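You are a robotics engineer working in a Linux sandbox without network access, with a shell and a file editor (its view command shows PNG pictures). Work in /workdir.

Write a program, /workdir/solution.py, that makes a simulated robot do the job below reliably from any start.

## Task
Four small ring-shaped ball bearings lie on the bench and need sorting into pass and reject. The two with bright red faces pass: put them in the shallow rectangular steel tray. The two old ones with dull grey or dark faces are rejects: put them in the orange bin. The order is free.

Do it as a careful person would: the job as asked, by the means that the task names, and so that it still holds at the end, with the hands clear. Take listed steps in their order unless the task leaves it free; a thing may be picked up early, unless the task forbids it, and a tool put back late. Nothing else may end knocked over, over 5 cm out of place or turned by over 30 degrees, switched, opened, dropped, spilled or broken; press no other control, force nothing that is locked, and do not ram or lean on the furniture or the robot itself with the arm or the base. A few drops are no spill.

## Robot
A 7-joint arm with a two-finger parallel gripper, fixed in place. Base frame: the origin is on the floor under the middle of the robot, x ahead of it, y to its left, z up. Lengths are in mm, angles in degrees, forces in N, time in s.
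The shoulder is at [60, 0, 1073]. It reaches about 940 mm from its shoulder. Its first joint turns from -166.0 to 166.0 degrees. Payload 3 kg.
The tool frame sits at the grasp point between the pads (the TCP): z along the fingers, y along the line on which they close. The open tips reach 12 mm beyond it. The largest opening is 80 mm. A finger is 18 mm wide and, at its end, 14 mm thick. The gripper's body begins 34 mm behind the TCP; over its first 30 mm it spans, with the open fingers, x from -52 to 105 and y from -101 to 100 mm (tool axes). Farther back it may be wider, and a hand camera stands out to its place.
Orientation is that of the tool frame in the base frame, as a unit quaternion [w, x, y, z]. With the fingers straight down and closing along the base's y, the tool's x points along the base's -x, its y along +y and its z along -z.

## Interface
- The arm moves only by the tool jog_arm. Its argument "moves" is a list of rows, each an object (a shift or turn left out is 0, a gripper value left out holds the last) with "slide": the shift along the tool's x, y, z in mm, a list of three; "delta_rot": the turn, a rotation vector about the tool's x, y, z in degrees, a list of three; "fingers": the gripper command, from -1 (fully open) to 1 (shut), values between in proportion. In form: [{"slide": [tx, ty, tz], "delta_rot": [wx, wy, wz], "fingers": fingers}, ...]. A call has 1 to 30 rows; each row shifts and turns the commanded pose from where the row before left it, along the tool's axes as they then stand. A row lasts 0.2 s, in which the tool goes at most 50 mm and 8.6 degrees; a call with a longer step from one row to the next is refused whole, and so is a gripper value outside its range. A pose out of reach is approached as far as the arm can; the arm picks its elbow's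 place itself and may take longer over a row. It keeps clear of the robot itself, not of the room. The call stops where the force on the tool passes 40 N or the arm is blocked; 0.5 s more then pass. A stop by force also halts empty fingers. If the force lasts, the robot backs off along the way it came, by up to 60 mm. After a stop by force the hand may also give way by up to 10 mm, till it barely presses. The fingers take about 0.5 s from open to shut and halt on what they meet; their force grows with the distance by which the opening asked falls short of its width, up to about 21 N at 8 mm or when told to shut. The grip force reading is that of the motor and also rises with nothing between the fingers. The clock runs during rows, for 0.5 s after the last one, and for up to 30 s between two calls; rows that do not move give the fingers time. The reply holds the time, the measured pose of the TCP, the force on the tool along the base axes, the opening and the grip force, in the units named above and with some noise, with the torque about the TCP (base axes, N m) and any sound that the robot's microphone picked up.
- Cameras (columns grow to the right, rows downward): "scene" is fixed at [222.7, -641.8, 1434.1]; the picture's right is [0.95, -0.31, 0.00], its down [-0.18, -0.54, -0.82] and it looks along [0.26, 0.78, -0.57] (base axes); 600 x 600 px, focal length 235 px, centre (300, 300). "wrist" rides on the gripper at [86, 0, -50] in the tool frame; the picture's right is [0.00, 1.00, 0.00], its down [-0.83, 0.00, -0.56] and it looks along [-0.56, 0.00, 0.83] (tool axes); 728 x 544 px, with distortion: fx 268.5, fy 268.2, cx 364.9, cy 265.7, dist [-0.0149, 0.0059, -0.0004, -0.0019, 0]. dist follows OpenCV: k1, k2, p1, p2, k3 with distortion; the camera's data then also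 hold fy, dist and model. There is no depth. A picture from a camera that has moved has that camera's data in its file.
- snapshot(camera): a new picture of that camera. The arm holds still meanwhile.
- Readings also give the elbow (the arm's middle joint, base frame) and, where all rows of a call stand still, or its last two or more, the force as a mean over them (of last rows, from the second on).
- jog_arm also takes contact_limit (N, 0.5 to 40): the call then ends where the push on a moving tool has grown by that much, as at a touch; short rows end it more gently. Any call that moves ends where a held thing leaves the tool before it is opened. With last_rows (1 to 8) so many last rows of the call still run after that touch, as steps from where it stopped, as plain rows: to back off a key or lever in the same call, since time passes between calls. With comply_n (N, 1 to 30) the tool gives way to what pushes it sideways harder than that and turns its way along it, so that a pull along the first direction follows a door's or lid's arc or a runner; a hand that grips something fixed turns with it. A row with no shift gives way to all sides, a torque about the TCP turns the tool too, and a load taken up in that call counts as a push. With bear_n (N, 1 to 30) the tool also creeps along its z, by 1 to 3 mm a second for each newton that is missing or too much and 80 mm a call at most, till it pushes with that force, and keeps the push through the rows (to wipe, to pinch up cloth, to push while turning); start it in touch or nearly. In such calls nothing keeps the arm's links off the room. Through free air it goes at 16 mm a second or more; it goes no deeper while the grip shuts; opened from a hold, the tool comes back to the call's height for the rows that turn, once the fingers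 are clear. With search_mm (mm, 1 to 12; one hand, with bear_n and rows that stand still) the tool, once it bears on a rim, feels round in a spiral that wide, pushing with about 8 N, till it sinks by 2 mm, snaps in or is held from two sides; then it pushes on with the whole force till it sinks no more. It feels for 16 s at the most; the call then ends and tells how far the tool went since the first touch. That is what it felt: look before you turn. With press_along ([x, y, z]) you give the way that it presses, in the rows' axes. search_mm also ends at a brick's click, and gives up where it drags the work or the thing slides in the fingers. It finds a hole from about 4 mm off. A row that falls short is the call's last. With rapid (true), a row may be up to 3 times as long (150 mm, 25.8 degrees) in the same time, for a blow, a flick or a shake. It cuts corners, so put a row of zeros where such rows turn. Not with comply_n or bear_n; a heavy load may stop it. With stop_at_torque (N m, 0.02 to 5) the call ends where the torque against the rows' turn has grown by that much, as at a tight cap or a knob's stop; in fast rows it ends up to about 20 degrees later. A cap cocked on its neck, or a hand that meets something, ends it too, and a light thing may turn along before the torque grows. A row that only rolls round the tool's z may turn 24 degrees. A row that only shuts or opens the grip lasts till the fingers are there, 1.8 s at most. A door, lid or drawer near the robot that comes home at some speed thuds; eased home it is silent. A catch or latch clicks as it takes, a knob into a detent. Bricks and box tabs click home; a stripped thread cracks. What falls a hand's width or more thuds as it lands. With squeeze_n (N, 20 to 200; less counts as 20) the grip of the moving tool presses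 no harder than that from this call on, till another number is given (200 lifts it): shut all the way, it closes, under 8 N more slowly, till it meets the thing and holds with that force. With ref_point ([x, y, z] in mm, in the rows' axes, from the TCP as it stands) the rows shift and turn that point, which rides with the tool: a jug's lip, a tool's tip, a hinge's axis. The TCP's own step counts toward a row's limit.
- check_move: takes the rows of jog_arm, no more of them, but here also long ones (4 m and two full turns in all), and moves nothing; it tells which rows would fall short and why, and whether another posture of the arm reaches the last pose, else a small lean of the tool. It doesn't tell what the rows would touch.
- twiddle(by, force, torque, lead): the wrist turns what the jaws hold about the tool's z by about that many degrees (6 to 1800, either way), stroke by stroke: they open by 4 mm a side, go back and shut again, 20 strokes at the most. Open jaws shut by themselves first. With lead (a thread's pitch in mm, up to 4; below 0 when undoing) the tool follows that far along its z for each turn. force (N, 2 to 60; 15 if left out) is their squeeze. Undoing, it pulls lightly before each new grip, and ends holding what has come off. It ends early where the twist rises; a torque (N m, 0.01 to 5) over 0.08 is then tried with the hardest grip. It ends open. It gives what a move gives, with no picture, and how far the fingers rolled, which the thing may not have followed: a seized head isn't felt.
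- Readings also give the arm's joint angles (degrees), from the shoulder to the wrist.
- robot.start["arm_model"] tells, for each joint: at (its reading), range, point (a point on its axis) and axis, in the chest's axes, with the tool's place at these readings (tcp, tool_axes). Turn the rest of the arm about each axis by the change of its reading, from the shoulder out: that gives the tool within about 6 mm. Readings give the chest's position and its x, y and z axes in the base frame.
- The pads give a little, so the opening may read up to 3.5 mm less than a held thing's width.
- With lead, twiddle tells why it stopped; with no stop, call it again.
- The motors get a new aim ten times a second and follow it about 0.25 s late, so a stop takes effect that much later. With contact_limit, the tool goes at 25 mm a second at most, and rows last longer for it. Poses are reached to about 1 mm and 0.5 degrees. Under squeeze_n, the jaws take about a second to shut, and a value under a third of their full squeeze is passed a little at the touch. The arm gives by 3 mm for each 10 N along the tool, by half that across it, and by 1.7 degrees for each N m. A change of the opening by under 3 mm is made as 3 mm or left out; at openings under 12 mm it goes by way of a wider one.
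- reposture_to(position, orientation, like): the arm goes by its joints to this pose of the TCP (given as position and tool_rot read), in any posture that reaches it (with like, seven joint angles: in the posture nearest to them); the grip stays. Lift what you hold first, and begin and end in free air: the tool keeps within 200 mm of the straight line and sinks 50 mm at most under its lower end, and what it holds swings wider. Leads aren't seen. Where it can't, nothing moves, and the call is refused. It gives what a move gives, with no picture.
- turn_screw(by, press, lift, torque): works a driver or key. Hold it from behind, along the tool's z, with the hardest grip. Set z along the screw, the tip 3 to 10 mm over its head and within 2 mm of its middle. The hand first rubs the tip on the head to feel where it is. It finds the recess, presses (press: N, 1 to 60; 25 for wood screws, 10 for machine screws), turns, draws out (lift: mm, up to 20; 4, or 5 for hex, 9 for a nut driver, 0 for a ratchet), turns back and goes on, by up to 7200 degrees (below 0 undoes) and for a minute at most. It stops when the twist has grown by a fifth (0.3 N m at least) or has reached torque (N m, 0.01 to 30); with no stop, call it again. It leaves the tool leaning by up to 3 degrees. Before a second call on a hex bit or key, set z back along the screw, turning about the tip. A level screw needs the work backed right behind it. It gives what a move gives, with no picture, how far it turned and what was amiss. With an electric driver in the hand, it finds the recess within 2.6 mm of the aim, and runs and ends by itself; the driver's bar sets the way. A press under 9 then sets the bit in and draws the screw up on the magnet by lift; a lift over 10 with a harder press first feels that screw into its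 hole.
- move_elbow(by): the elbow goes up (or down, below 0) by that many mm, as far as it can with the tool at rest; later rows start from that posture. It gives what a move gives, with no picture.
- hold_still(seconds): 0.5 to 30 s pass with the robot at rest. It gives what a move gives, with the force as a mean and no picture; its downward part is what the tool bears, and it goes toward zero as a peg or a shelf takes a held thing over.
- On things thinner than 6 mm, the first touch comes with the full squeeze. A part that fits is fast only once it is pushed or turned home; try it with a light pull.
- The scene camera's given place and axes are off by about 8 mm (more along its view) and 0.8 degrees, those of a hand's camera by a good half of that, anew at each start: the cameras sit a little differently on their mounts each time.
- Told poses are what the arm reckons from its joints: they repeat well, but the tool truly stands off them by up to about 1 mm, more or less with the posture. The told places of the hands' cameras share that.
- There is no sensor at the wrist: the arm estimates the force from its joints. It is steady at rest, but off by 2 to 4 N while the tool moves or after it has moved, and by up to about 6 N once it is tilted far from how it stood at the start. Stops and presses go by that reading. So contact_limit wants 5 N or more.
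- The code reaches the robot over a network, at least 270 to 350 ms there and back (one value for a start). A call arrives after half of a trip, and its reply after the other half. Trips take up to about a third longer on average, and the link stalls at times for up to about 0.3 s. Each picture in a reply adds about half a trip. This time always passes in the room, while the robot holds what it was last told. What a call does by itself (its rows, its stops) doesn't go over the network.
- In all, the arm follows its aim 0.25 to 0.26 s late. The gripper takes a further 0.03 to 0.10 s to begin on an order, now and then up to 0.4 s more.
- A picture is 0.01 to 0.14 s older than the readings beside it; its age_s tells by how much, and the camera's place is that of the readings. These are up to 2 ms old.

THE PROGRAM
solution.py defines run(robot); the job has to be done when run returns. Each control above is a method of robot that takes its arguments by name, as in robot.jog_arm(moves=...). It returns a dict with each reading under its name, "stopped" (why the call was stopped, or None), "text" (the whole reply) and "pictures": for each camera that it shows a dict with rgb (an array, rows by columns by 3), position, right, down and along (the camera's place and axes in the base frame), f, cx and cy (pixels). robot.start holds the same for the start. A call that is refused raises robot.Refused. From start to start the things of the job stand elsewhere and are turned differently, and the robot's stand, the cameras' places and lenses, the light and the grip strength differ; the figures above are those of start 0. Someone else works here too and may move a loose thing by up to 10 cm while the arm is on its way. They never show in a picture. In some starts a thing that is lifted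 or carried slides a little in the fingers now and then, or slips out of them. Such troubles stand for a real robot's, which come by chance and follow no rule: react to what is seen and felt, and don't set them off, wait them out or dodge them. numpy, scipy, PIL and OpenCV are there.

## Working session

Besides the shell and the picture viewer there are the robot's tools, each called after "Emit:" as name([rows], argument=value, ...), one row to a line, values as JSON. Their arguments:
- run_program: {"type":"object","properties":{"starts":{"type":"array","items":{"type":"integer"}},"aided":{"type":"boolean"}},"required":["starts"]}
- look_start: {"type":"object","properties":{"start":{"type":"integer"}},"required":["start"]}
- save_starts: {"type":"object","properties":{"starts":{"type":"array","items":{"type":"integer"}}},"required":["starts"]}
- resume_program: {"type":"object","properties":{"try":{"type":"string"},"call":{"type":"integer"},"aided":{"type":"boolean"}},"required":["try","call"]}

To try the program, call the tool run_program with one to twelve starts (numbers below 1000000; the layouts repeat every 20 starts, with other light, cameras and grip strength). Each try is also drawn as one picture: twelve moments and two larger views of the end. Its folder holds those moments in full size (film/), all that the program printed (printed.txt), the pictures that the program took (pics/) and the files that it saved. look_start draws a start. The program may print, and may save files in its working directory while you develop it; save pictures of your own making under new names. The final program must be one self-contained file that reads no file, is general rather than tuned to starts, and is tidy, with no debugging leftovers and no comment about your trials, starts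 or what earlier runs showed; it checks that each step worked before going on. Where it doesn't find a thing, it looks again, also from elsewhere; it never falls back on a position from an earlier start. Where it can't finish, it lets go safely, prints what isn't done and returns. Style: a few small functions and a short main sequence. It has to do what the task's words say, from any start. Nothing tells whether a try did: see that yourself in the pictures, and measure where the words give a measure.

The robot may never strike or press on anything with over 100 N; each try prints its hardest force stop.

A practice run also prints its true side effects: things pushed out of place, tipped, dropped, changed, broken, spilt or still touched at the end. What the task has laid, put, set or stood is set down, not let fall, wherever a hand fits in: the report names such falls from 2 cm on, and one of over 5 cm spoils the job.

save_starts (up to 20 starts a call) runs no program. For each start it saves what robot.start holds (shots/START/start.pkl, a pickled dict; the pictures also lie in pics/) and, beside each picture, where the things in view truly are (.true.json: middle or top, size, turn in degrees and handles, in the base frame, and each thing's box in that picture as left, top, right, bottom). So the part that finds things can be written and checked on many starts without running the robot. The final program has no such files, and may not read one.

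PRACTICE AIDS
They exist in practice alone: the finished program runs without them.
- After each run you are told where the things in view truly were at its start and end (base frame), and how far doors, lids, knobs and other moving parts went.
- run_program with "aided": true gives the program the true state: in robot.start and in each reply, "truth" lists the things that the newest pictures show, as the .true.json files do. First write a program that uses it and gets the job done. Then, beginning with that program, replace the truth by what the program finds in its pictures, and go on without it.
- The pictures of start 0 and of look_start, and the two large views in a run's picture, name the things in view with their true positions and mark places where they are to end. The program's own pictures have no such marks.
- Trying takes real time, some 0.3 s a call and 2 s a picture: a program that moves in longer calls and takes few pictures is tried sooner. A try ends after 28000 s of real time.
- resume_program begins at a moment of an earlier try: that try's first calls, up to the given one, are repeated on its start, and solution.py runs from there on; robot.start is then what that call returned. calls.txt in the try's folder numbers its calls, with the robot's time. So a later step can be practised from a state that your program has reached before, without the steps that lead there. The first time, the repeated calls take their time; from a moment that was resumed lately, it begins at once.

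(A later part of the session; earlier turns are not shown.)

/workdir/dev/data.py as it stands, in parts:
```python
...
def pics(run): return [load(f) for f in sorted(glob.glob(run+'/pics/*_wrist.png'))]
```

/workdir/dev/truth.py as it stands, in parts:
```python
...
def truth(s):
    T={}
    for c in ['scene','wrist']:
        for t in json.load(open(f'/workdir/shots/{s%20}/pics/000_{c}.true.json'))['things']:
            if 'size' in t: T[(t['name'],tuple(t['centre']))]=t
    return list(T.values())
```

View /workdir/dev/v.png

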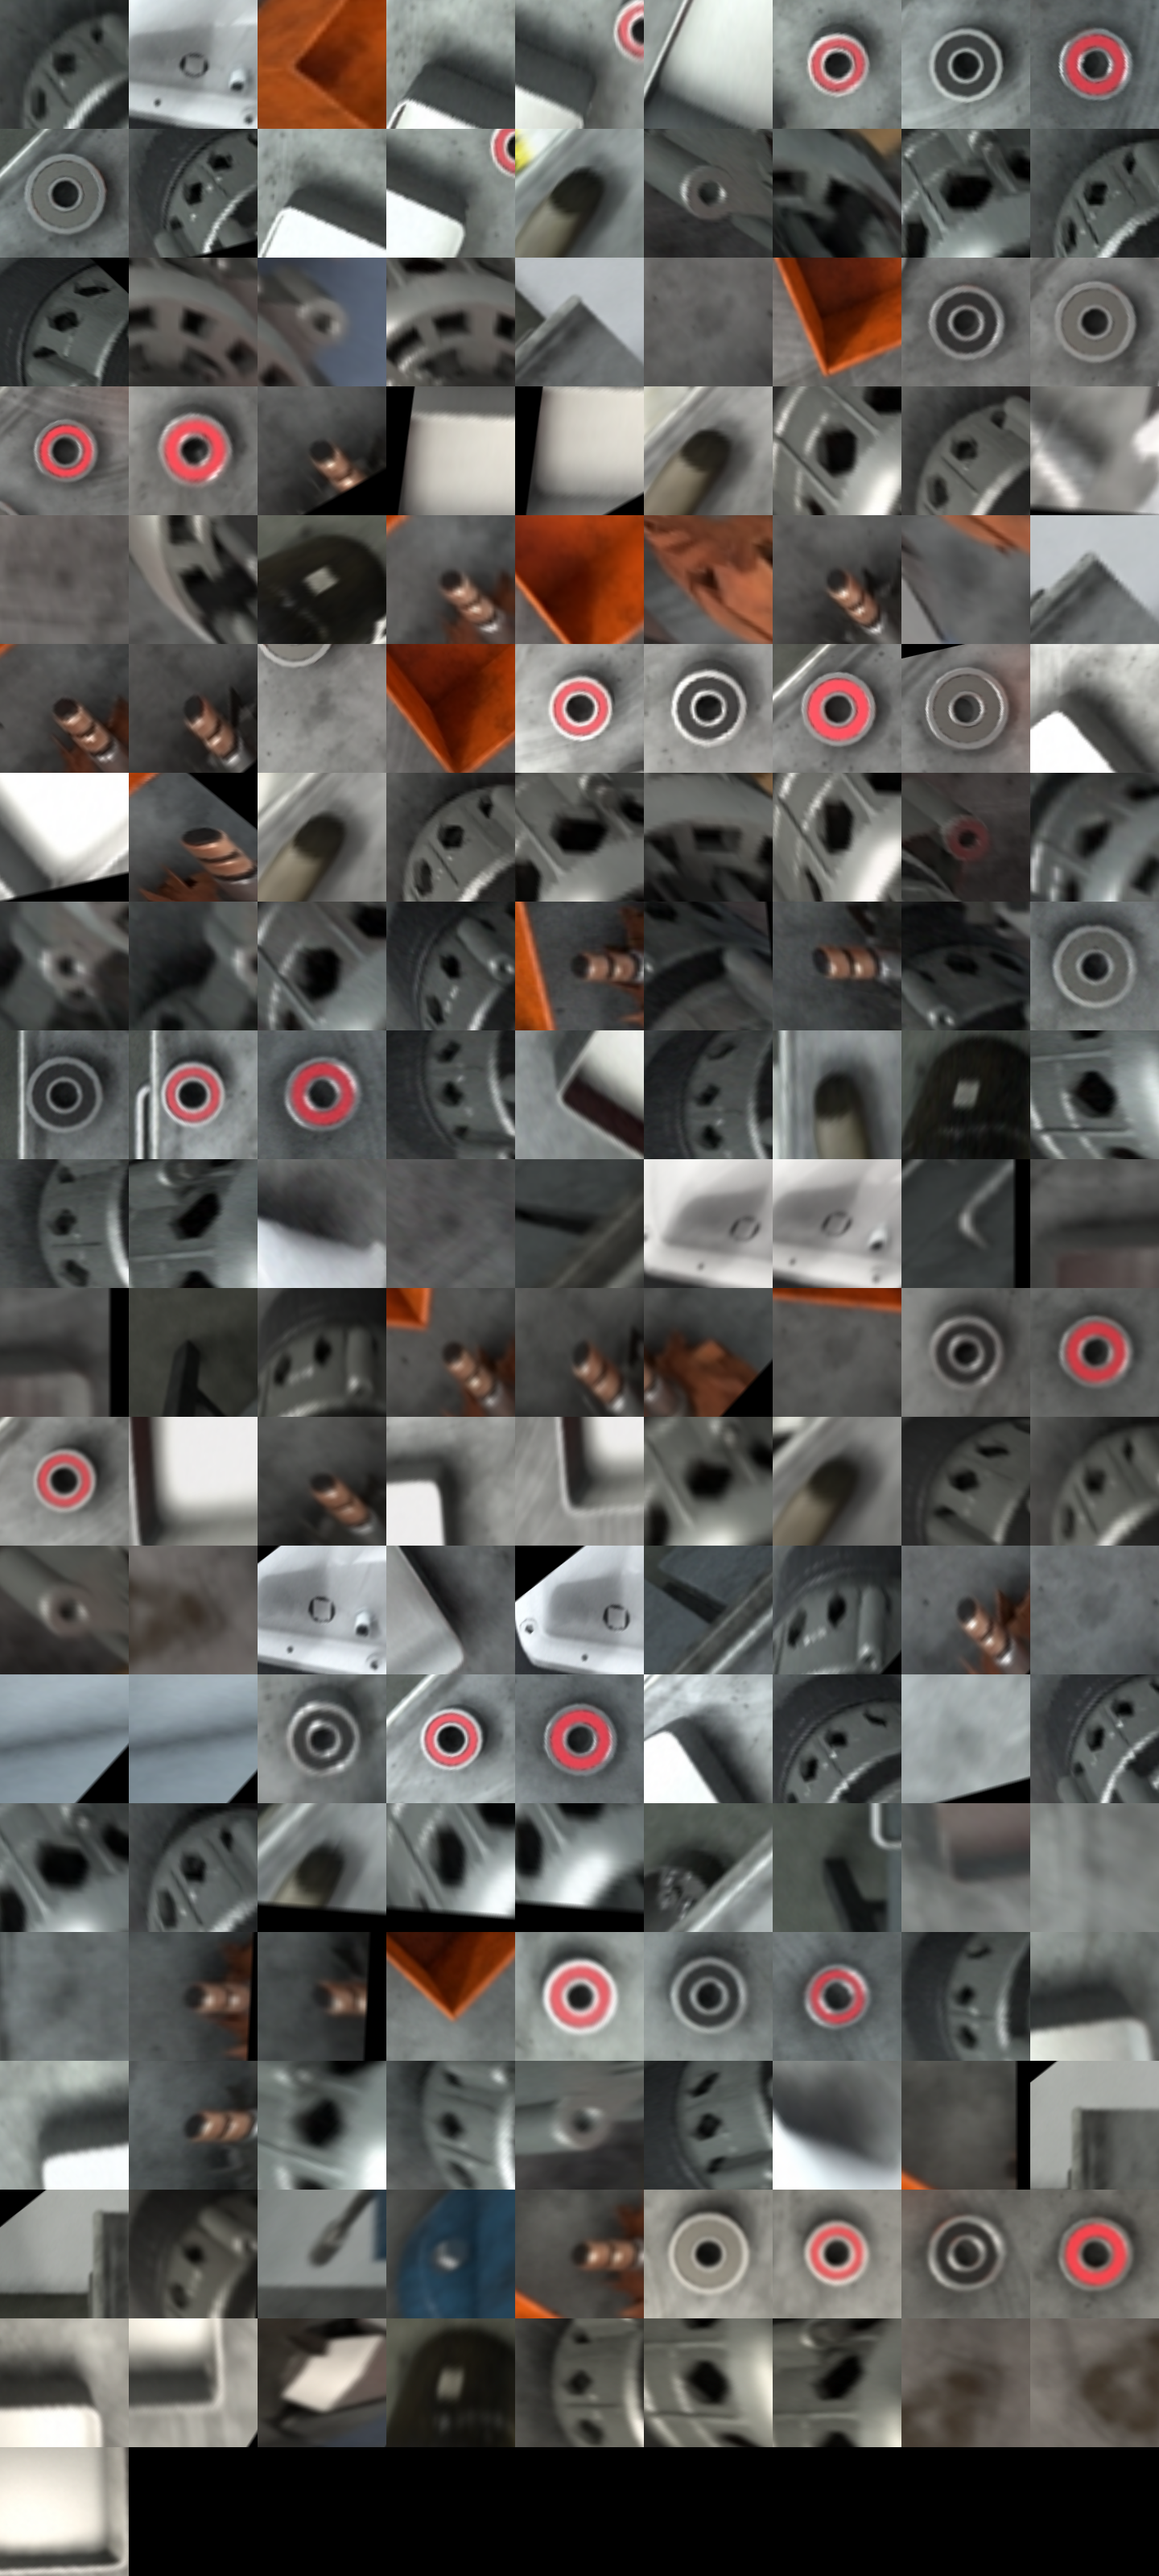

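```bash
cd /workdir && ls && ls dev runs && cat dev/aided1.py
```

```text
dev
pics
runs
shots
solution.py
start0
dev:
aided1.py
data.py
head.py
m0.png
m1.png
m2.png
m3.png
m4.png
rg.py
sc.png
showhand.py
st.py
truth.py
v.png

runs:
002_start0
003_start0
003_start11
004_start1
004_start12
004_start16
004_start2
004_start3
004_start5
004_start6
004_start8
005_start16
006_start16
import numpy as np, cv2
from scipy.spatial.transform import Rotation

SHOULDER = np.array([60.0, 0.0, 1073.0])
BENCH = 880.0

def orientation(yaw, lean):
    return (Rotation.from_euler('z', yaw, degrees=True) * Rotation.from_euler('y', 180 + lean, degrees=True)).as_matrix()
def azimuth(p): return np.degrees(np.arctan2(p[1] - SHOULDER[1], p[0] - SHOULDER[0]))
def within(p, radius):
    d = np.asarray(p[:2]) - SHOULDER[:2]
    return SHOULDER[:2] + d * min(1, radius / np.linalg.norm(d))
def stretch(tcp, R):
    d = tcp - 207 * R[:, 2] - SHOULDER
    a = d @ R[:, 2]
    return np.hypot(a, np.sqrt((d * d).sum(-1) - a * a) - 88)

class Arm:
    def __init__(s, robot):
        s.robot, s.state, s.fingers = robot, robot.start, -1.0
        s.truth = {}
    @property
    def position(s): return np.array(s.state['position'])
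    @property
    def axes(s): return Rotation.from_quat(s.state['tool_rot'], scalar_first=True).as_matrix()
    @property
    def angles(s):
        R, az = s.axes, azimuth(s.position)
        yaw = np.degrees(np.arctan2(-R[0, 1], R[1, 1]))
        return np.array([(yaw - az + 135) % 360 + az - 135, np.degrees(np.arcsin(R[2, 0]))])
    def move(s, goal, angles=None, step=35, **kw):
        p0, a0, R = s.position, s.angles, s.axes
        a1 = a0 if angles is None else np.array(angles, float)
        n = int(max(np.linalg.norm(goal - p0) / step, np.linalg.norm(a1 - a0) / 7.5)) + 1
        rows = []
        for i in range(1, n + 1):
            Rn = orientation(*(a0 + (a1 - a0) * i / n))
            rows.append(dict(slide=(R.T @ (goal - p0) / n).tolist(), delta_rot=Rotation.from_matrix(R.T @ Rn).as_rotvec(degrees=True).tolist(), fingers=s.fingers))
            R = Rn
        for i in range(0, n, 30):
            s.state = s.robot.jog_arm(moves=rows[i:i + 30], **kw)
            if s.state['stopped']: break
        s.note(s.state['truth'])
        print('  t%.1f go' % s.state['time_s'], np.round(goal, 1), np.round(a1), '->', s.state['position'], np.round(s.angles, 1), 'w', s.state['width'], s.state['finger_force'], s.state['force'], (s.state['stopped'] or '')[:110])
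        return not s.state['stopped']
    def grip(s, width):
        s.fingers = float(np.clip(1 - width / 40, -1, 1))
        s.state = s.robot.jog_arm(moves=[dict(fingers=s.fingers)])
        print('  grip', width, s.state['width'], s.state['finger_force'], (s.state['stopped'] or '')[:110])
    def travel(s, goal, angles, z):
        here = s.position
        if here[2] < z - 5: s.move(np.r_[here[:2], z])
        z = max(z, goal[2])
        if np.linalg.norm(s.angles - angles) > 50 or np.linalg.norm(here[:2] - goal[:2]) > 150:
            if np.linalg.norm(within(here, 650) - here[:2]) > 5: s.move(np.r_[within(here, 650), z])
            if np.linalg.norm(within(goal, 650) - goal[:2]) > 5: s.move(np.r_[within(goal, 650), z], angles)
        s.move(np.r_[goal[:2], z], angles)
        if goal[2] < z - 1: s.move(goal, angles)
    def snap(s, cam='wrist'):
        r = s.robot.snapshot(camera=cam)
        return r['truth']

def grid(xs, ys, z):
    return np.array([(x, y, z) for x in xs for y in ys], float)
def hand_points(opening):
    h = opening / 2
    fx = np.linspace(-9, 9, 4)
    parts = [grid(np.linspace(-32, 32, 8), np.linspace(-102, 102, 22), -34), grid(np.linspace(40, 105, 8), np.linspace(-20, 20, 5), -34)]
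    for z, t in ((12, 15), (0, 20), (-10, 24), (-20, 27)):
        parts += [grid(fx, np.linspace(h, h + t, 4) * s, z) for s in (-1, 1)]
    return np.vstack(parts)
def outline(c, yaw, size, z):
    L, W = size[0] / 2, size[1] / 2
    t = np.linspace(-1, 1, 120)
    p = np.vstack([np.c_[t * L, t * 0 + s * W] for s in (-1, 1)] + [np.c_[t * 0 + s * L, t * W] for s in (-1, 1)])
    a = np.radians(yaw)
    return np.c_[p @ np.array([[np.cos(a), np.sin(a)], [-np.sin(a), np.cos(a)]]) + c[:2], np.full(len(p), z)]
def disc(c, r, z):
    g = grid(np.arange(-r, r + 1, 1.5), np.arange(-r, r + 1, 1.5), z)
    return g[np.hypot(g[:, 0], g[:, 1]) <= r] + [c[0], c[1], 0]

def plan(spots, z, opening, obstacles, lean0, held=0, pair=False, leans=range(0, 41, 5)):
    c = spots.mean(0); half = 220
    o = obstacles[np.abs(obstacles[:, :2] - c).max(1) < half - 1]
    top = np.zeros((2 * half, 2 * half), np.float32)
    np.maximum.at(top, tuple(np.round(o[:, :2] - c + half).astype(int).T), o[:, 2] - BENCH)
    gaps = np.array([cv2.distanceTransform((top <= max(l, 1)).astype(np.uint8), cv2.DIST_L2, 3) for l in range(0, 160, 4)])
    hp = hand_points(opening)
    a = np.linspace(0, 2 * np.pi, 36)
    ring = np.c_[np.cos(a), np.sin(a), 0 * a] * held
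    best = None
    for lean in leans:
        for rel in range(-100, 191, 10):
            yaw = azimuth(c) + rel
            R = orientation(yaw, lean)
            tcp = np.c_[spots, np.full(len(spots), z)] - 5 * R[:, 2] * [1, 1, 0]
            pts = hp @ R.T + (tcp - [0, 0, BENCH])[:, None]
            if held: pts = np.concatenate([pts, ring + np.c_[spots, np.full(len(spots), 3)][:, None]], 1)
            ij = np.round(pts[..., :2] - c + half).astype(int).clip(0, 2 * half - 1)
            gap = gaps[(pts[..., 2] // 4).astype(int).clip(0, 39), ij[..., 0], ij[..., 1]].min(1)
            if pair:
                d = np.linalg.norm(pts[..., :2] - spots[::-1, None], axis=2) - 25
                gap = np.minimum(gap, np.where(pts[..., 2] < 18, d, 99).min(1))
                gap = np.minimum(gap, 2 * np.linalg.norm(spots - c, axis=1) - 25 - held)
            st = np.maximum(stretch(tcp, R), stretch(tcp + [0, 0, 90], R))
            score = np.minimum(gap, 12) + 0.1 * np.minimum(gap, 30) - 0.15 * abs(lean - lean0) - 0.01 * abs(rel) - 100 * ((st > 708) | (stretch(tcp, R) < 280))
            if pair: score = np.minimum(score, score[::-1]) - 1e-3 * st
            k = score.argmax()
            if best is None or score[k] > best[0]: best = (score[k], tcp[k], np.array([yaw, lean]), gap[k], st[k])
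    print('plan', best)
    return best[1], best[2]

def run(robot):
    arm = Arm(robot)
    things = {}
    def note(T):
        for t in T:
            if 'size' in t and not any(k in t['name'] for k in ('drawer', 'jaw', 'screw')):
                key = (t['name'], t['size'][0])
                if key in things and np.linalg.norm(np.array(things[key]['centre']) - t['centre']) > 4: print('HELD' if np.linalg.norm(arm.position - t['centre']) < 30 else 'MOVED', key, things[key]['centre'], t['centre'], t['tilt'], 'rel', np.round(arm.axes.T @ (t['centre'] - arm.position), 1))
                things[key] = t
    arm.note = note
    def view(p, h, stereo=False):
        r = np.linalg.norm(np.array(p[:2]) - SHOULDER[:2])
        arm.travel(np.r_[within(p, 700), BENCH + h], np.array([azimuth(p), -np.clip((r - 620) / 12, 0, 20)]), BENCH + min(h, 150))
        note(arm.snap())
        if stereo:
            arm.move(arm.position + 35 * arm.axes[:, 1]); note(arm.snap())
    note(robot.start['truth'])
    arm.move(arm.position + 35 * arm.axes[:, 1]); note(arm.snap())
    get = lambda n: [t for t in things.values() if n in t['name']]
    a0, a1 = azimuth(get('bin')[0]['centre']), azimuth(get('tray')[0]['centre'])
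    for t in (get('bin')[0]['centre'], np.mean([b['centre'] for b in get('bearing')], 0), get('tray')[0]['centre']):
        view(t, 260, True)
    def obstacles(skip):
        o = []
        for t in things.values():
            if t is skip: continue
            if 'bin' in t['name'] or 'tray' in t['name']:
                o += [outline(np.array(t['centre']), t['yaw'], np.array(t['size']) - d, t['foot_top_z'][1]) for d in (0, 4)]
            elif 'pulley' in t['name']: o.append(disc(t['centre'], 80, 1035))
            elif 'bearing' in t['name']: o.append(disc(t['centre'], t['size'][0] / 2, t['foot_top_z'][1]))
            elif 'rotor' in t['name']: o.append(disc(t['centre'], 70, 985))
        return np.vstack(o)
    def spots(box, r):
        L, W = np.array(box['size'][:2]) / 2 - r - 4
        g = grid(np.linspace(-L, L, 25), np.linspace(-W, W, 11), 0)[:, :2]
        a = np.radians(box['yaw'])
        return g @ np.array([[np.cos(a), np.sin(a)], [-np.sin(a), np.cos(a)]]) + box['centre'][:2]
    def inside(b, box):
        a = np.radians(box['yaw']); d = np.array(b['centre'][:2]) - box['centre'][:2]
        return (np.abs(np.array([[np.cos(a), np.sin(a)], [-np.sin(a), np.cos(a)]]) @ d) < np.array(box['size'][:2]) / 2).all()
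    home = lambda b: get('tray' if 'red' in b['name'] else 'bin')[0]
    empty = lambda box: not any(inside(b, box) and b['centre'][2] < 920 for b in get('bearing'))
    for attempt in range(8):
        todo = [b for b in get('bearing') if not inside(b, home(b))]
        if not todo: break
        b = todo[0]; key = (b['name'], b['size'][0]); D = b['size'][0]; red = 'red' in b['name']
        print('== take', key, b['centre'], b['tilt'])
        lean0 = plan(spots(home(b), D / 2), BENCH + 18, D + 6, obstacles(b), 0, D / 2, empty(home(b)))[1][1] if red else 0
        tcp, ang = plan(np.array([b['centre'][:2]]), BENCH + 14, D + 16, obstacles(b), lean0)
        arm.grip(D + 16)
        arm.travel(tcp + [0, 0, 90], ang, BENCH + 150)
        note(arm.snap())
        if np.linalg.norm(np.array(things[key]['centre']) - b['centre']) > 4: continue
        arm.move(tcp + [0, 0, 20], ang)
        arm.move(tcp - [0, 0, 6], ang, step=2.5, contact_limit=6)
        touch = arm.position[2]
        arm.move(np.r_[tcp[:2], touch + (2 if red else 5)], ang)
        arm.grip(0)
        zg = arm.position[2]
        arm.move(tcp + [0, 0, 60], ang)
        box = home(b)
        if arm.state['width'] > 20:
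            z = zg + 2 if red else BENCH + 70 - 34 + 3
            a2 = plan(spots(box, D / 2), z if red else z + 4, D + 6, obstacles(things[key]), ang[1] if red else 0, D / 2, empty(box))[1]
            R = orientation(*a2)
            v = np.r_[box['centre'][:2], box['foot_top_z'][1]] - 190 * R @ [-0.29, 0, 0.957] - R @ [86, 0, -50]
            arm.travel(v, a2, BENCH + 130)
            note(arm.snap())
        if arm.state['width'] < 20:
            print('LOST'); arm.grip(80); view(arm.position, 260); continue
        box = home(b)
        z = zg + 2 if red else BENCH + 70 - 34 + 3
        tcp, a2 = plan(spots(box, D / 2), z if red else z + 4, D + 6, obstacles(things[key]), ang[1] if red else 0, D / 2, empty(box))
        tcp[2] = z
        arm.travel(np.r_[tcp[:2], BENCH + (70 if red else 110)], a2, BENCH + 110)
        if arm.state['width'] < 20:
            print('LOST'); arm.grip(80); view(arm.position, 260); continue
        note(arm.snap())
        arm.move(tcp + [0, 0, 12], a2, step=5, contact_limit=8)
        arm.move(tcp - [0, 0, 6 if red else 1], a2, step=2.5, contact_limit=6)
        note(arm.snap())
        arm.grip(D + 6)
        arm.move(tcp + [0, 0, 90], a2)
        note(arm.snap())
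    arm.grip(80)
    view(get('bin')[0]['centre'], 230)
    view(get('tray')[0]['centre'], 200)
```

```bash
cd /workdir && cat dev/data.py dev/st.py dev/rg.py dev/truth.py && python -c "
import sys; sys.path.insert(0,'dev')
from truth import truth
for t in truth(0): print(t)
"
```

```text
import glob,json,cv2,numpy as np
def load(f):
    d=json.load(open(f[:-4]+'.json'))
    for k in ('position','right','down','along','dist'): d[k]=np.array(d[k])
    d['rgb']=cv2.imread(f)[:,:,::-1].copy(); d['file']=f
    return d
def pics(run): return [load(f) for f in sorted(glob.glob(run+'/pics/*_wrist.png'))]
import sys; sys.path.insert(0,'dev')
from data import *
import time
ROWS=325
def prep(p):
    K=np.array([[p['f'],0,p['cx']],[0,p['fy'],p['cy']],[0,0,1]])
    return cv2.undistort(p['rgb'],K,p['dist'])[:ROWS],K,np.c_[p['right'],p['down'],p['along']],p['position']
def stereo(a,b):
    A,B=prep(a),prep(b); K=A[1]
    x=B[3]-A[3]; base=np.linalg.norm(x); x/=base
    y=np.cross(A[2][:,2],x); y/=np.linalg.norm(y); R=np.c_[x,y,np.cross(x,y)]
    g=[cv2.warpPerspective(cv2.cvtColor(v[0],cv2.COLOR_RGB2GRAY),K@R.T@v[2]@np.linalg.inv(K),(728,ROWS)) for v in (A,B)]
    m=cv2.StereoSGBM_create(0,96,5,P1=200,P2=1600,disp12MaxDiff=1,uniquenessRatio=12,speckleWindowSize=120,speckleRange=1,mode=cv2.STEREO_SGBM_MODE_HH)
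    d=m.compute(*g)/16.
    v,u=np.nonzero(d>3)
    P=(np.c_[u,v,np.ones(len(u))]@np.linalg.inv(K).T*(K[0,0]*base/d[v,u])[:,None])@R.T+A[3]
    Z=np.full(d.shape,np.nan); Z[v,u]=P[:,2]
    return P,Z,A[0]
if __name__=='__main__':
    rows=[]
    for s,i in ((6,0),(6,4),(8,6),(12,2),(16,4)):
        p=pics(f'runs/004_start{s}')
        t=time.time(); P,Z,im=stereo(p[i],p[i+1])
        h,e=np.histogram(P[:,2],np.arange(300,1200,4)); k=h.argmax()
        print(s,time.time()-t,e[k]+2,np.percentile(P[abs(P[:,2]-e[k]-2)<15,2],[10,50,90]))
        c=cv2.applyColorMap(np.clip((np.nan_to_num(Z)-860)*1.4,0,255).astype('u1'),cv2.COLORMAP_TURBO); c[np.isnan(Z)]=0
        rows.append(np.hstack([im[:,:,::-1],c]))
    cv2.imwrite('dev/v.png',np.vstack(rows))
import sys; sys.path.insert(0,'dev')
from data import *
from st import prep
from truth import truth
import time
def top(v,z,org,n,sc=1.):
    im,K,R,C=v
    H=K@R.T@np.c_[[sc,0,0],[0,sc,0],np.r_[org,z]-C]
    w=lambda a:cv2.warpPerspective(a,H,(n,n),flags=cv2.INTER_LINEAR|cv2.WARP_INVERSE_MAP)
    return w(im.astype('f4')),w(np.ones(im.shape[:2],'f4'))
def score(rgb):
    g=np.log(rgb[...,1]+20)
    gx,gy=cv2.Sobel(g,-1,1,0),cv2.Sobel(g,-1,0,1)
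    m=np.hypot(gx,gy)+0.3
    gx,gy=gx/np.sqrt(m),gy/np.sqrt(m)
    y,x=np.mgrid[-27:28,-27:28].astype('f4'); r=np.hypot(x,y)+1e-6
    num=0;tot=0
    for k in range(5,27):
        w=np.clip(1-abs(r-k),0,1); w/=w.sum()
        num+=(cv2.filter2D(gx,-1,w*x/r)+cv2.filter2D(gy,-1,w*y/r))**2
        tot+=w
    return num/(cv2.filter2D(gx*gx+gy*gy,-1,tot)+0.2)
if __name__=='__main__':
    tiles=[]
    for s in (1,2,3,5,6,8,12,16):
        P=pics(f'runs/004_start{s}')
        B=[t for t in truth(s) if 'bearing' in t['name']]
        for i in (0,2,4,6):
            v=prep(P[i]); C=v[3]; a=v[2][:,2]
            org=C[:2]+a[:2]/np.linalg.norm(a[:2])*120-400
            t=time.time(); im,mask=top(v,893.5,org,800); S=score(im)*(cv2.erode(mask,np.ones((41,41)))>.99)
            pk=np.argwhere((S==cv2.dilate(S,np.ones((31,31))))&(S>.12))
            o=[]
            for y,x in sorted(pk,key=lambda q:-S[q[0],q[1]])[:7]:
                d=[np.linalg.norm(org+[x,y]-b['centre'][:2]) for b in B]; k=np.argmin(d)
                o.append('%s%.2f'%('%d:'%B[k]['size'][0] if d[k]<15 else 'X',S[y,x]))
                if (d[k]<15 and i==4) or (d[k]>=15 and S[y,x]>.2): tiles.append(top(v,893.5,org+[x,y]-40,160,.5)[0][:,:,::-1].astype('u1'))
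            print(s,i,'%.2fs'%(time.time()-t),*o)
    tiles+= [tiles[0]*0]*(-len(tiles)%9)
    cv2.imwrite('dev/v.png',np.vstack([np.hstack(tiles[i:i+9]) for i in range(0,len(tiles),9)]))
import json,glob,numpy as np
def truth(s):
    T={}
    for c in ['scene','wrist']:
        for t in json.load(open(f'/workdir/shots/{s%20}/pics/000_{c}.true.json'))['things']:
            if 'size' in t: T[(t['name'],tuple(t['centre']))]=t
    return list(T.values())
{'name': 'red-sealed bearing', 'centre': [503.0, 340.0, 886.0], 'size': [40.0, 40.0, 13.0], 'yaw': 45.0, 'tilt': 0, 'foot_top_z': [880.0, 893.0], 'box': [432, 222, 462, 250]}
{'name': 'steel parts tray', 'centre': [528.0, 643.0, 891.0], 'size': [150.0, 100.0, 22.0], 'yaw': 93.0, 'tilt': 0, 'foot_top_z': [880.0, 902.0], 'box': [581, 219, 730, 286]}
{'name': 'red-sealed bearing', 'centre': [523.0, 259.0, 886.0], 'size': [46.0, 46.0, 13.0], 'yaw': 88.0, 'tilt': 0, 'foot_top_z': [880.0, 893.0], 'box': [374, 232, 406, 262]}
{'name': 'old bearing', 'centre': [630.0, 320.0, 887.0], 'size': [47.0, 47.0, 14.0], 'yaw': -90.0, 'tilt': 0, 'foot_top_z': [880.0, 894.0], 'box': [408, 290, 437, 315]}
{'name': 'orange parts bin', 'centre': [577.0, 26.0, 915.0], 'size': [170.0, 100.0, 70.0], 'yaw': -99.0, 'tilt': 0, 'foot_top_z': [880.0, 950.0], 'box': [151, 239, 297, 334]}
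{'name': 'old bearing', 'centre': [532.0, 422.0, 887.0], 'size': [51.0, 51.0, 14.0], 'yaw': -51.0, 'tilt': 0, 'foot_top_z': [880.0, 894.0], 'box': [479, 237, 518, 270]}
{'name': 'shaft nut', 'centre': [815.0, 280.0, 1026.0], 'size': [17.0, 17.0, 9.0], 'yaw': -70.0, 'tilt': 0, 'foot_top_z': [1021.0, 1030.0], 'box': [393, 439, 404, 447]}
{'name': 'ribbed pulley', 'centre': [815.0, 280.0, 1017.0], 'size': [60.0, 60.0, 24.0], 'yaw': -70.0, 'tilt': 0, 'foot_top_z': [1005.0, 1029.0], 'box': [380, 420, 417, 452]}
```

```bash
cd /workdir && ls runs/004_start6 runs/004_start6/pics | head -80; cat runs/004_start6/pics/004_wrist.json; python - <<'E'
import sys; sys.path.insert(0,'dev')
from data import *
rows=[]
for s,idx in ((6,(2,4)),(8,(4,6)),(12,(2,6))):
    P=pics(f'runs/004_start{s}')
    rows.append(np.hstack([P[i]['rgb'][:400] for i in idx]))
cv2.imwrite('dev/v.png',np.vstack(rows)[:,:,::-1])
E
```

```text
runs/004_start6:
calls.txt
film
film.png
pics
printed.txt
solution.py

runs/004_start6/pics:
000_scene.json
000_scene.png
000_wrist.json
000_wrist.png
002_wrist.json
002_wrist.png
005_wrist.json
005_wrist.png
007_wrist.json
007_wrist.png
009_wrist.json
009_wrist.png
012_wrist.json
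012_wrist.png
015_wrist.json
015_wrist.png
018_wrist.json
018_wrist.png
023_wrist.json
023_wrist.png
035_wrist.json
035_wrist.png
039_wrist.json
039_wrist.png
043_wrist.json
043_wrist.png
046_wrist.json
046_wrist.png
054_wrist.json
054_wrist.png
066_wrist.json
066_wrist.png
070_wrist.json
070_wrist.png
074_wrist.json
074_wrist.png
077_wrist.json
077_wrist.png
086_wrist.json
086_wrist.png
097_wrist.json
097_wrist.png
102_wrist.json
102_wrist.png
112_wrist.json
112_wrist.png
117_wrist.json
117_wrist.png
127_wrist.json
127_wrist.png
132_wrist.json
132_wrist.png
142_wrist.json
142_wrist.png
147_wrist.json
147_wrist.png
157_wrist.json
157_wrist.png
161_wrist.json
161_wrist.png
171_wrist.json
171_wrist.png
176_wrist.json
176_wrist.png
179_wrist.json
179_wrist.pngcat: runs/004_start6/pics/004_wrist.json: No such file or directory
```

View /workdir/dev/v.png

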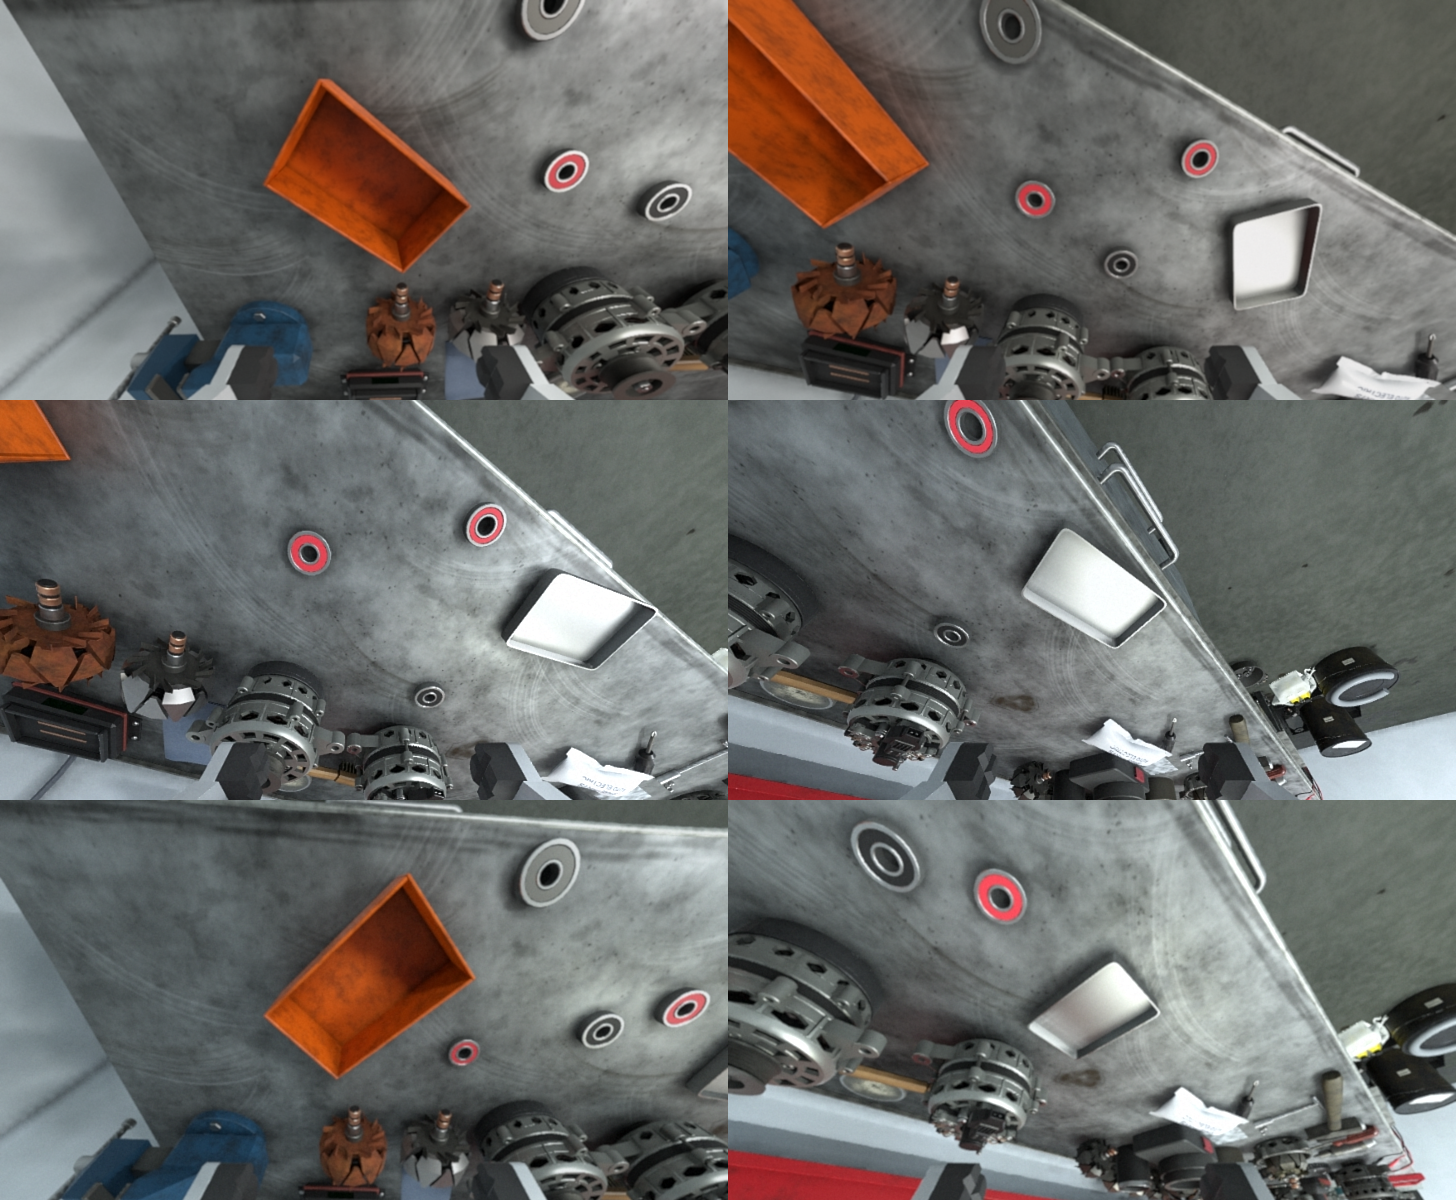

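```bash
cd /workdir && grep -n -i -E "left the tool|LOST|MOVED|HELD|== take" runs/004_start5/printed.txt | cut -c1-220 | head -20; grep -n -B7 "left the tool" runs/004_start5/printed.txt | cut -c1-170; python - <<'E'
import sys; sys.path.insert(0,'dev')
from data import *
P=pics('runs/004_start2')
print(len(P))
ims=[cv2.resize(p['rgb'],(364,272),interpolation=cv2.INTER_AREA) for p in P[8:24]]
ims+=[ims[0]*0]*(-len(ims)%4)
cv2.imwrite('dev/v.png',np.vstack([np.hstack(ims[i:i+4]) for i in range(0,len(ims),4)])[:,:,::-1])
E
```

```text
9:== take ('red-sealed bearing', 40.0) [419.0, 390.0, 886.0] 0
20:HELD ('red-sealed bearing', 40.0) [419.0, 390.0, 886.0] [419.0, 390.0, 944.0] 0 rel [-2.1  0.2  9.6]
23:HELD ('red-sealed bearing', 40.0) [419.0, 390.0, 944.0] [419.0, 389.0, 1000.0] 0 rel [-1.6 -0.5  9.9]
25:HELD ('red-sealed bearing', 40.0) [419.0, 389.0, 1000.0] [421.0, 543.0, 1006.0] 0 rel [-1.6 -0.4  9.6]
27:HELD ('red-sealed bearing', 40.0) [421.0, 543.0, 1006.0] [478.0, 627.0, 1006.0] 0 rel [-1.   0.2  9.4]
30:HELD ('red-sealed bearing', 40.0) [478.0, 627.0, 1006.0] [524.0, 601.0, 980.0] 0 rel [-1.7  0.5  9.7]
32:HELD ('red-sealed bearing', 40.0) [524.0, 601.0, 980.0] [524.0, 600.0, 941.0] 0 rel [-1.3  0.3  8.9]
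34:HELD ('red-sealed bearing', 40.0) [525.0, 600.0, 941.0] [525.0, 601.0, 901.0] 0 rel [-1.6  0.2  9.7]
36:HELD ('red-sealed bearing', 40.0) [525.0, 601.0, 901.0] [524.0, 601.0, 891.0] 0 rel [-1.5 -0.2  8.8]
40:== take ('red-sealed bearing', 46.0) [613.0, 183.0, 886.0] 0
52:HELD ('red-sealed bearing', 46.0) [613.0, 183.0, 886.0] [613.0, 182.0, 944.0] 0 rel [-1.9 -0.3 10.1]
55:HELD ('red-sealed bearing', 46.0) [613.0, 182.0, 944.0] [613.0, 182.0, 1000.0] 0 rel [-1.9 -0.4 10.1]
57:MOVED ('red-sealed bearing', 46.0) [613.0, 182.0, 1000.0] [466.0, 487.0, 886.0] 0 rel [-30.  -12.1 125.6]
58:  t83.4 go [ 415.7  544.1 1015.3] [162.  20.] -> [447.2, 489.0, 1014.3] [136.3  20.1] w 0.0 20.6 [2.1, 0.2, 1.5] stopped in row 19: the held thing left the tool; the commanded pose is now the measured one
60:LOST
66:== take ('red-sealed bearing', 46.0) [466.0, 487.0, 886.0] 0
76:  t110.1 go [467.1 488.3 954. ] [50. 20.] -> [466.8, 489.1, 954.1] [50.3 20. ] w 0.0 18.8 [1.6, 0.1, -0.4] stopped in row 2: the held thing left the tool; the commanded pose is now the measured one
77:LOST
81:== take ('red-sealed bearing', 46.0) [467.0, 488.0, 886.0] 0
91:HELD ('red-sealed bearing', 46.0) [467.0, 488.0, 886.0] [468.0, 488.0, 943.0] 0 rel [-2.4 -0.8  9.9]
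51-  grip 0 44.7 26.3 
52-HELD ('red-sealed bearing', 46.0) [613.0, 183.0, 886.0] [613.0, 182.0, 944.0] 0 rel [-1.9 -0.3 10.1]
53-  t76.3 go [614.7 182.9 954. ] [-2. 20.] -> [614.7, 182.3, 954.1] [-1.3 20.1] w 44.7 25.8 [2.2, -1.4, -0.4] 
54-plan (np.float64(7.481649780273438), array([570.01074451, 626.75319836, 898.3       ]), array([161.6016069,  20.       ]), np.float32(7.8015), np.float64(705.471723036
55-HELD ('red-sealed bearing', 46.0) [613.0, 182.0, 944.0] [613.0, 182.0, 1000.0] 0 rel [-1.9 -0.4 10.1]
56-  t78.8 go [ 614.7  182.3 1010. ] [-1. 20.] -> [614.7, 182.4, 1010.1] [-1.3 20. ] w 44.7 26.5 [2.1, 0.0, -1.2] 
57-MOVED ('red-sealed bearing', 46.0) [613.0, 182.0, 1000.0] [466.0, 487.0, 886.0] 0 rel [-30.  -12.1 125.6]
58:  t83.4 go [ 415.7  544.1 1015.3] [162.  20.] -> [447.2, 489.0, 1014.3] [136.3  20.1] w 0.0 20.6 [2.1, 0.2, 1.5] stopped in row 19: the held thing left the tool; the c
--
69-  grip 62.0 62.1 0.0 
70-  t100.1 go [ 467.1  488.3 1030. ] [50. 20.] -> [467.2, 487.9, 1029.9] [50.3 19.9] w 62.1 0.1 [2.2, 0.2, 0.7] 
71-  t101.3 go [467.1 488.3 984. ] [50. 20.] -> [467.5, 489.1, 984.7] [50.3 19.9] w 62.1 0.1 [1.7, 0.2, 3.3] 
72-  t103.2 go [467.1 488.3 914. ] [50. 20.] -> [466.3, 488.4, 913.8] [50.3 20.2] w 62.1 0.1 [1.5, 2.2, 0.3] 
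73-  t106.2 go [467.1 488.3 888. ] [50. 20.] -> [467.4, 487.9, 894.6] [49.7 20. ] w 62.1 0.0 [1.7, -0.3, 0.8] stopped in row 11: the force on the tool changed by as much 
74-  t107.2 go [467.1 488.3 896.6] [50. 20.] -> [466.3, 488.3, 896.7] [50.3 20. ] w 62.1 0.1 [3.4, 1.1, -0.5] 
75-  grip 0 45.5 25.9 
76:  t110.1 go [467.1 488.3 954. ] [50. 20.] -> [466.8, 489.1, 954.1] [50.3 20. ] w 0.0 18.8 [1.6, 0.1, -0.4] stopped in row 2: the held thing left the tool; the commande
32
```

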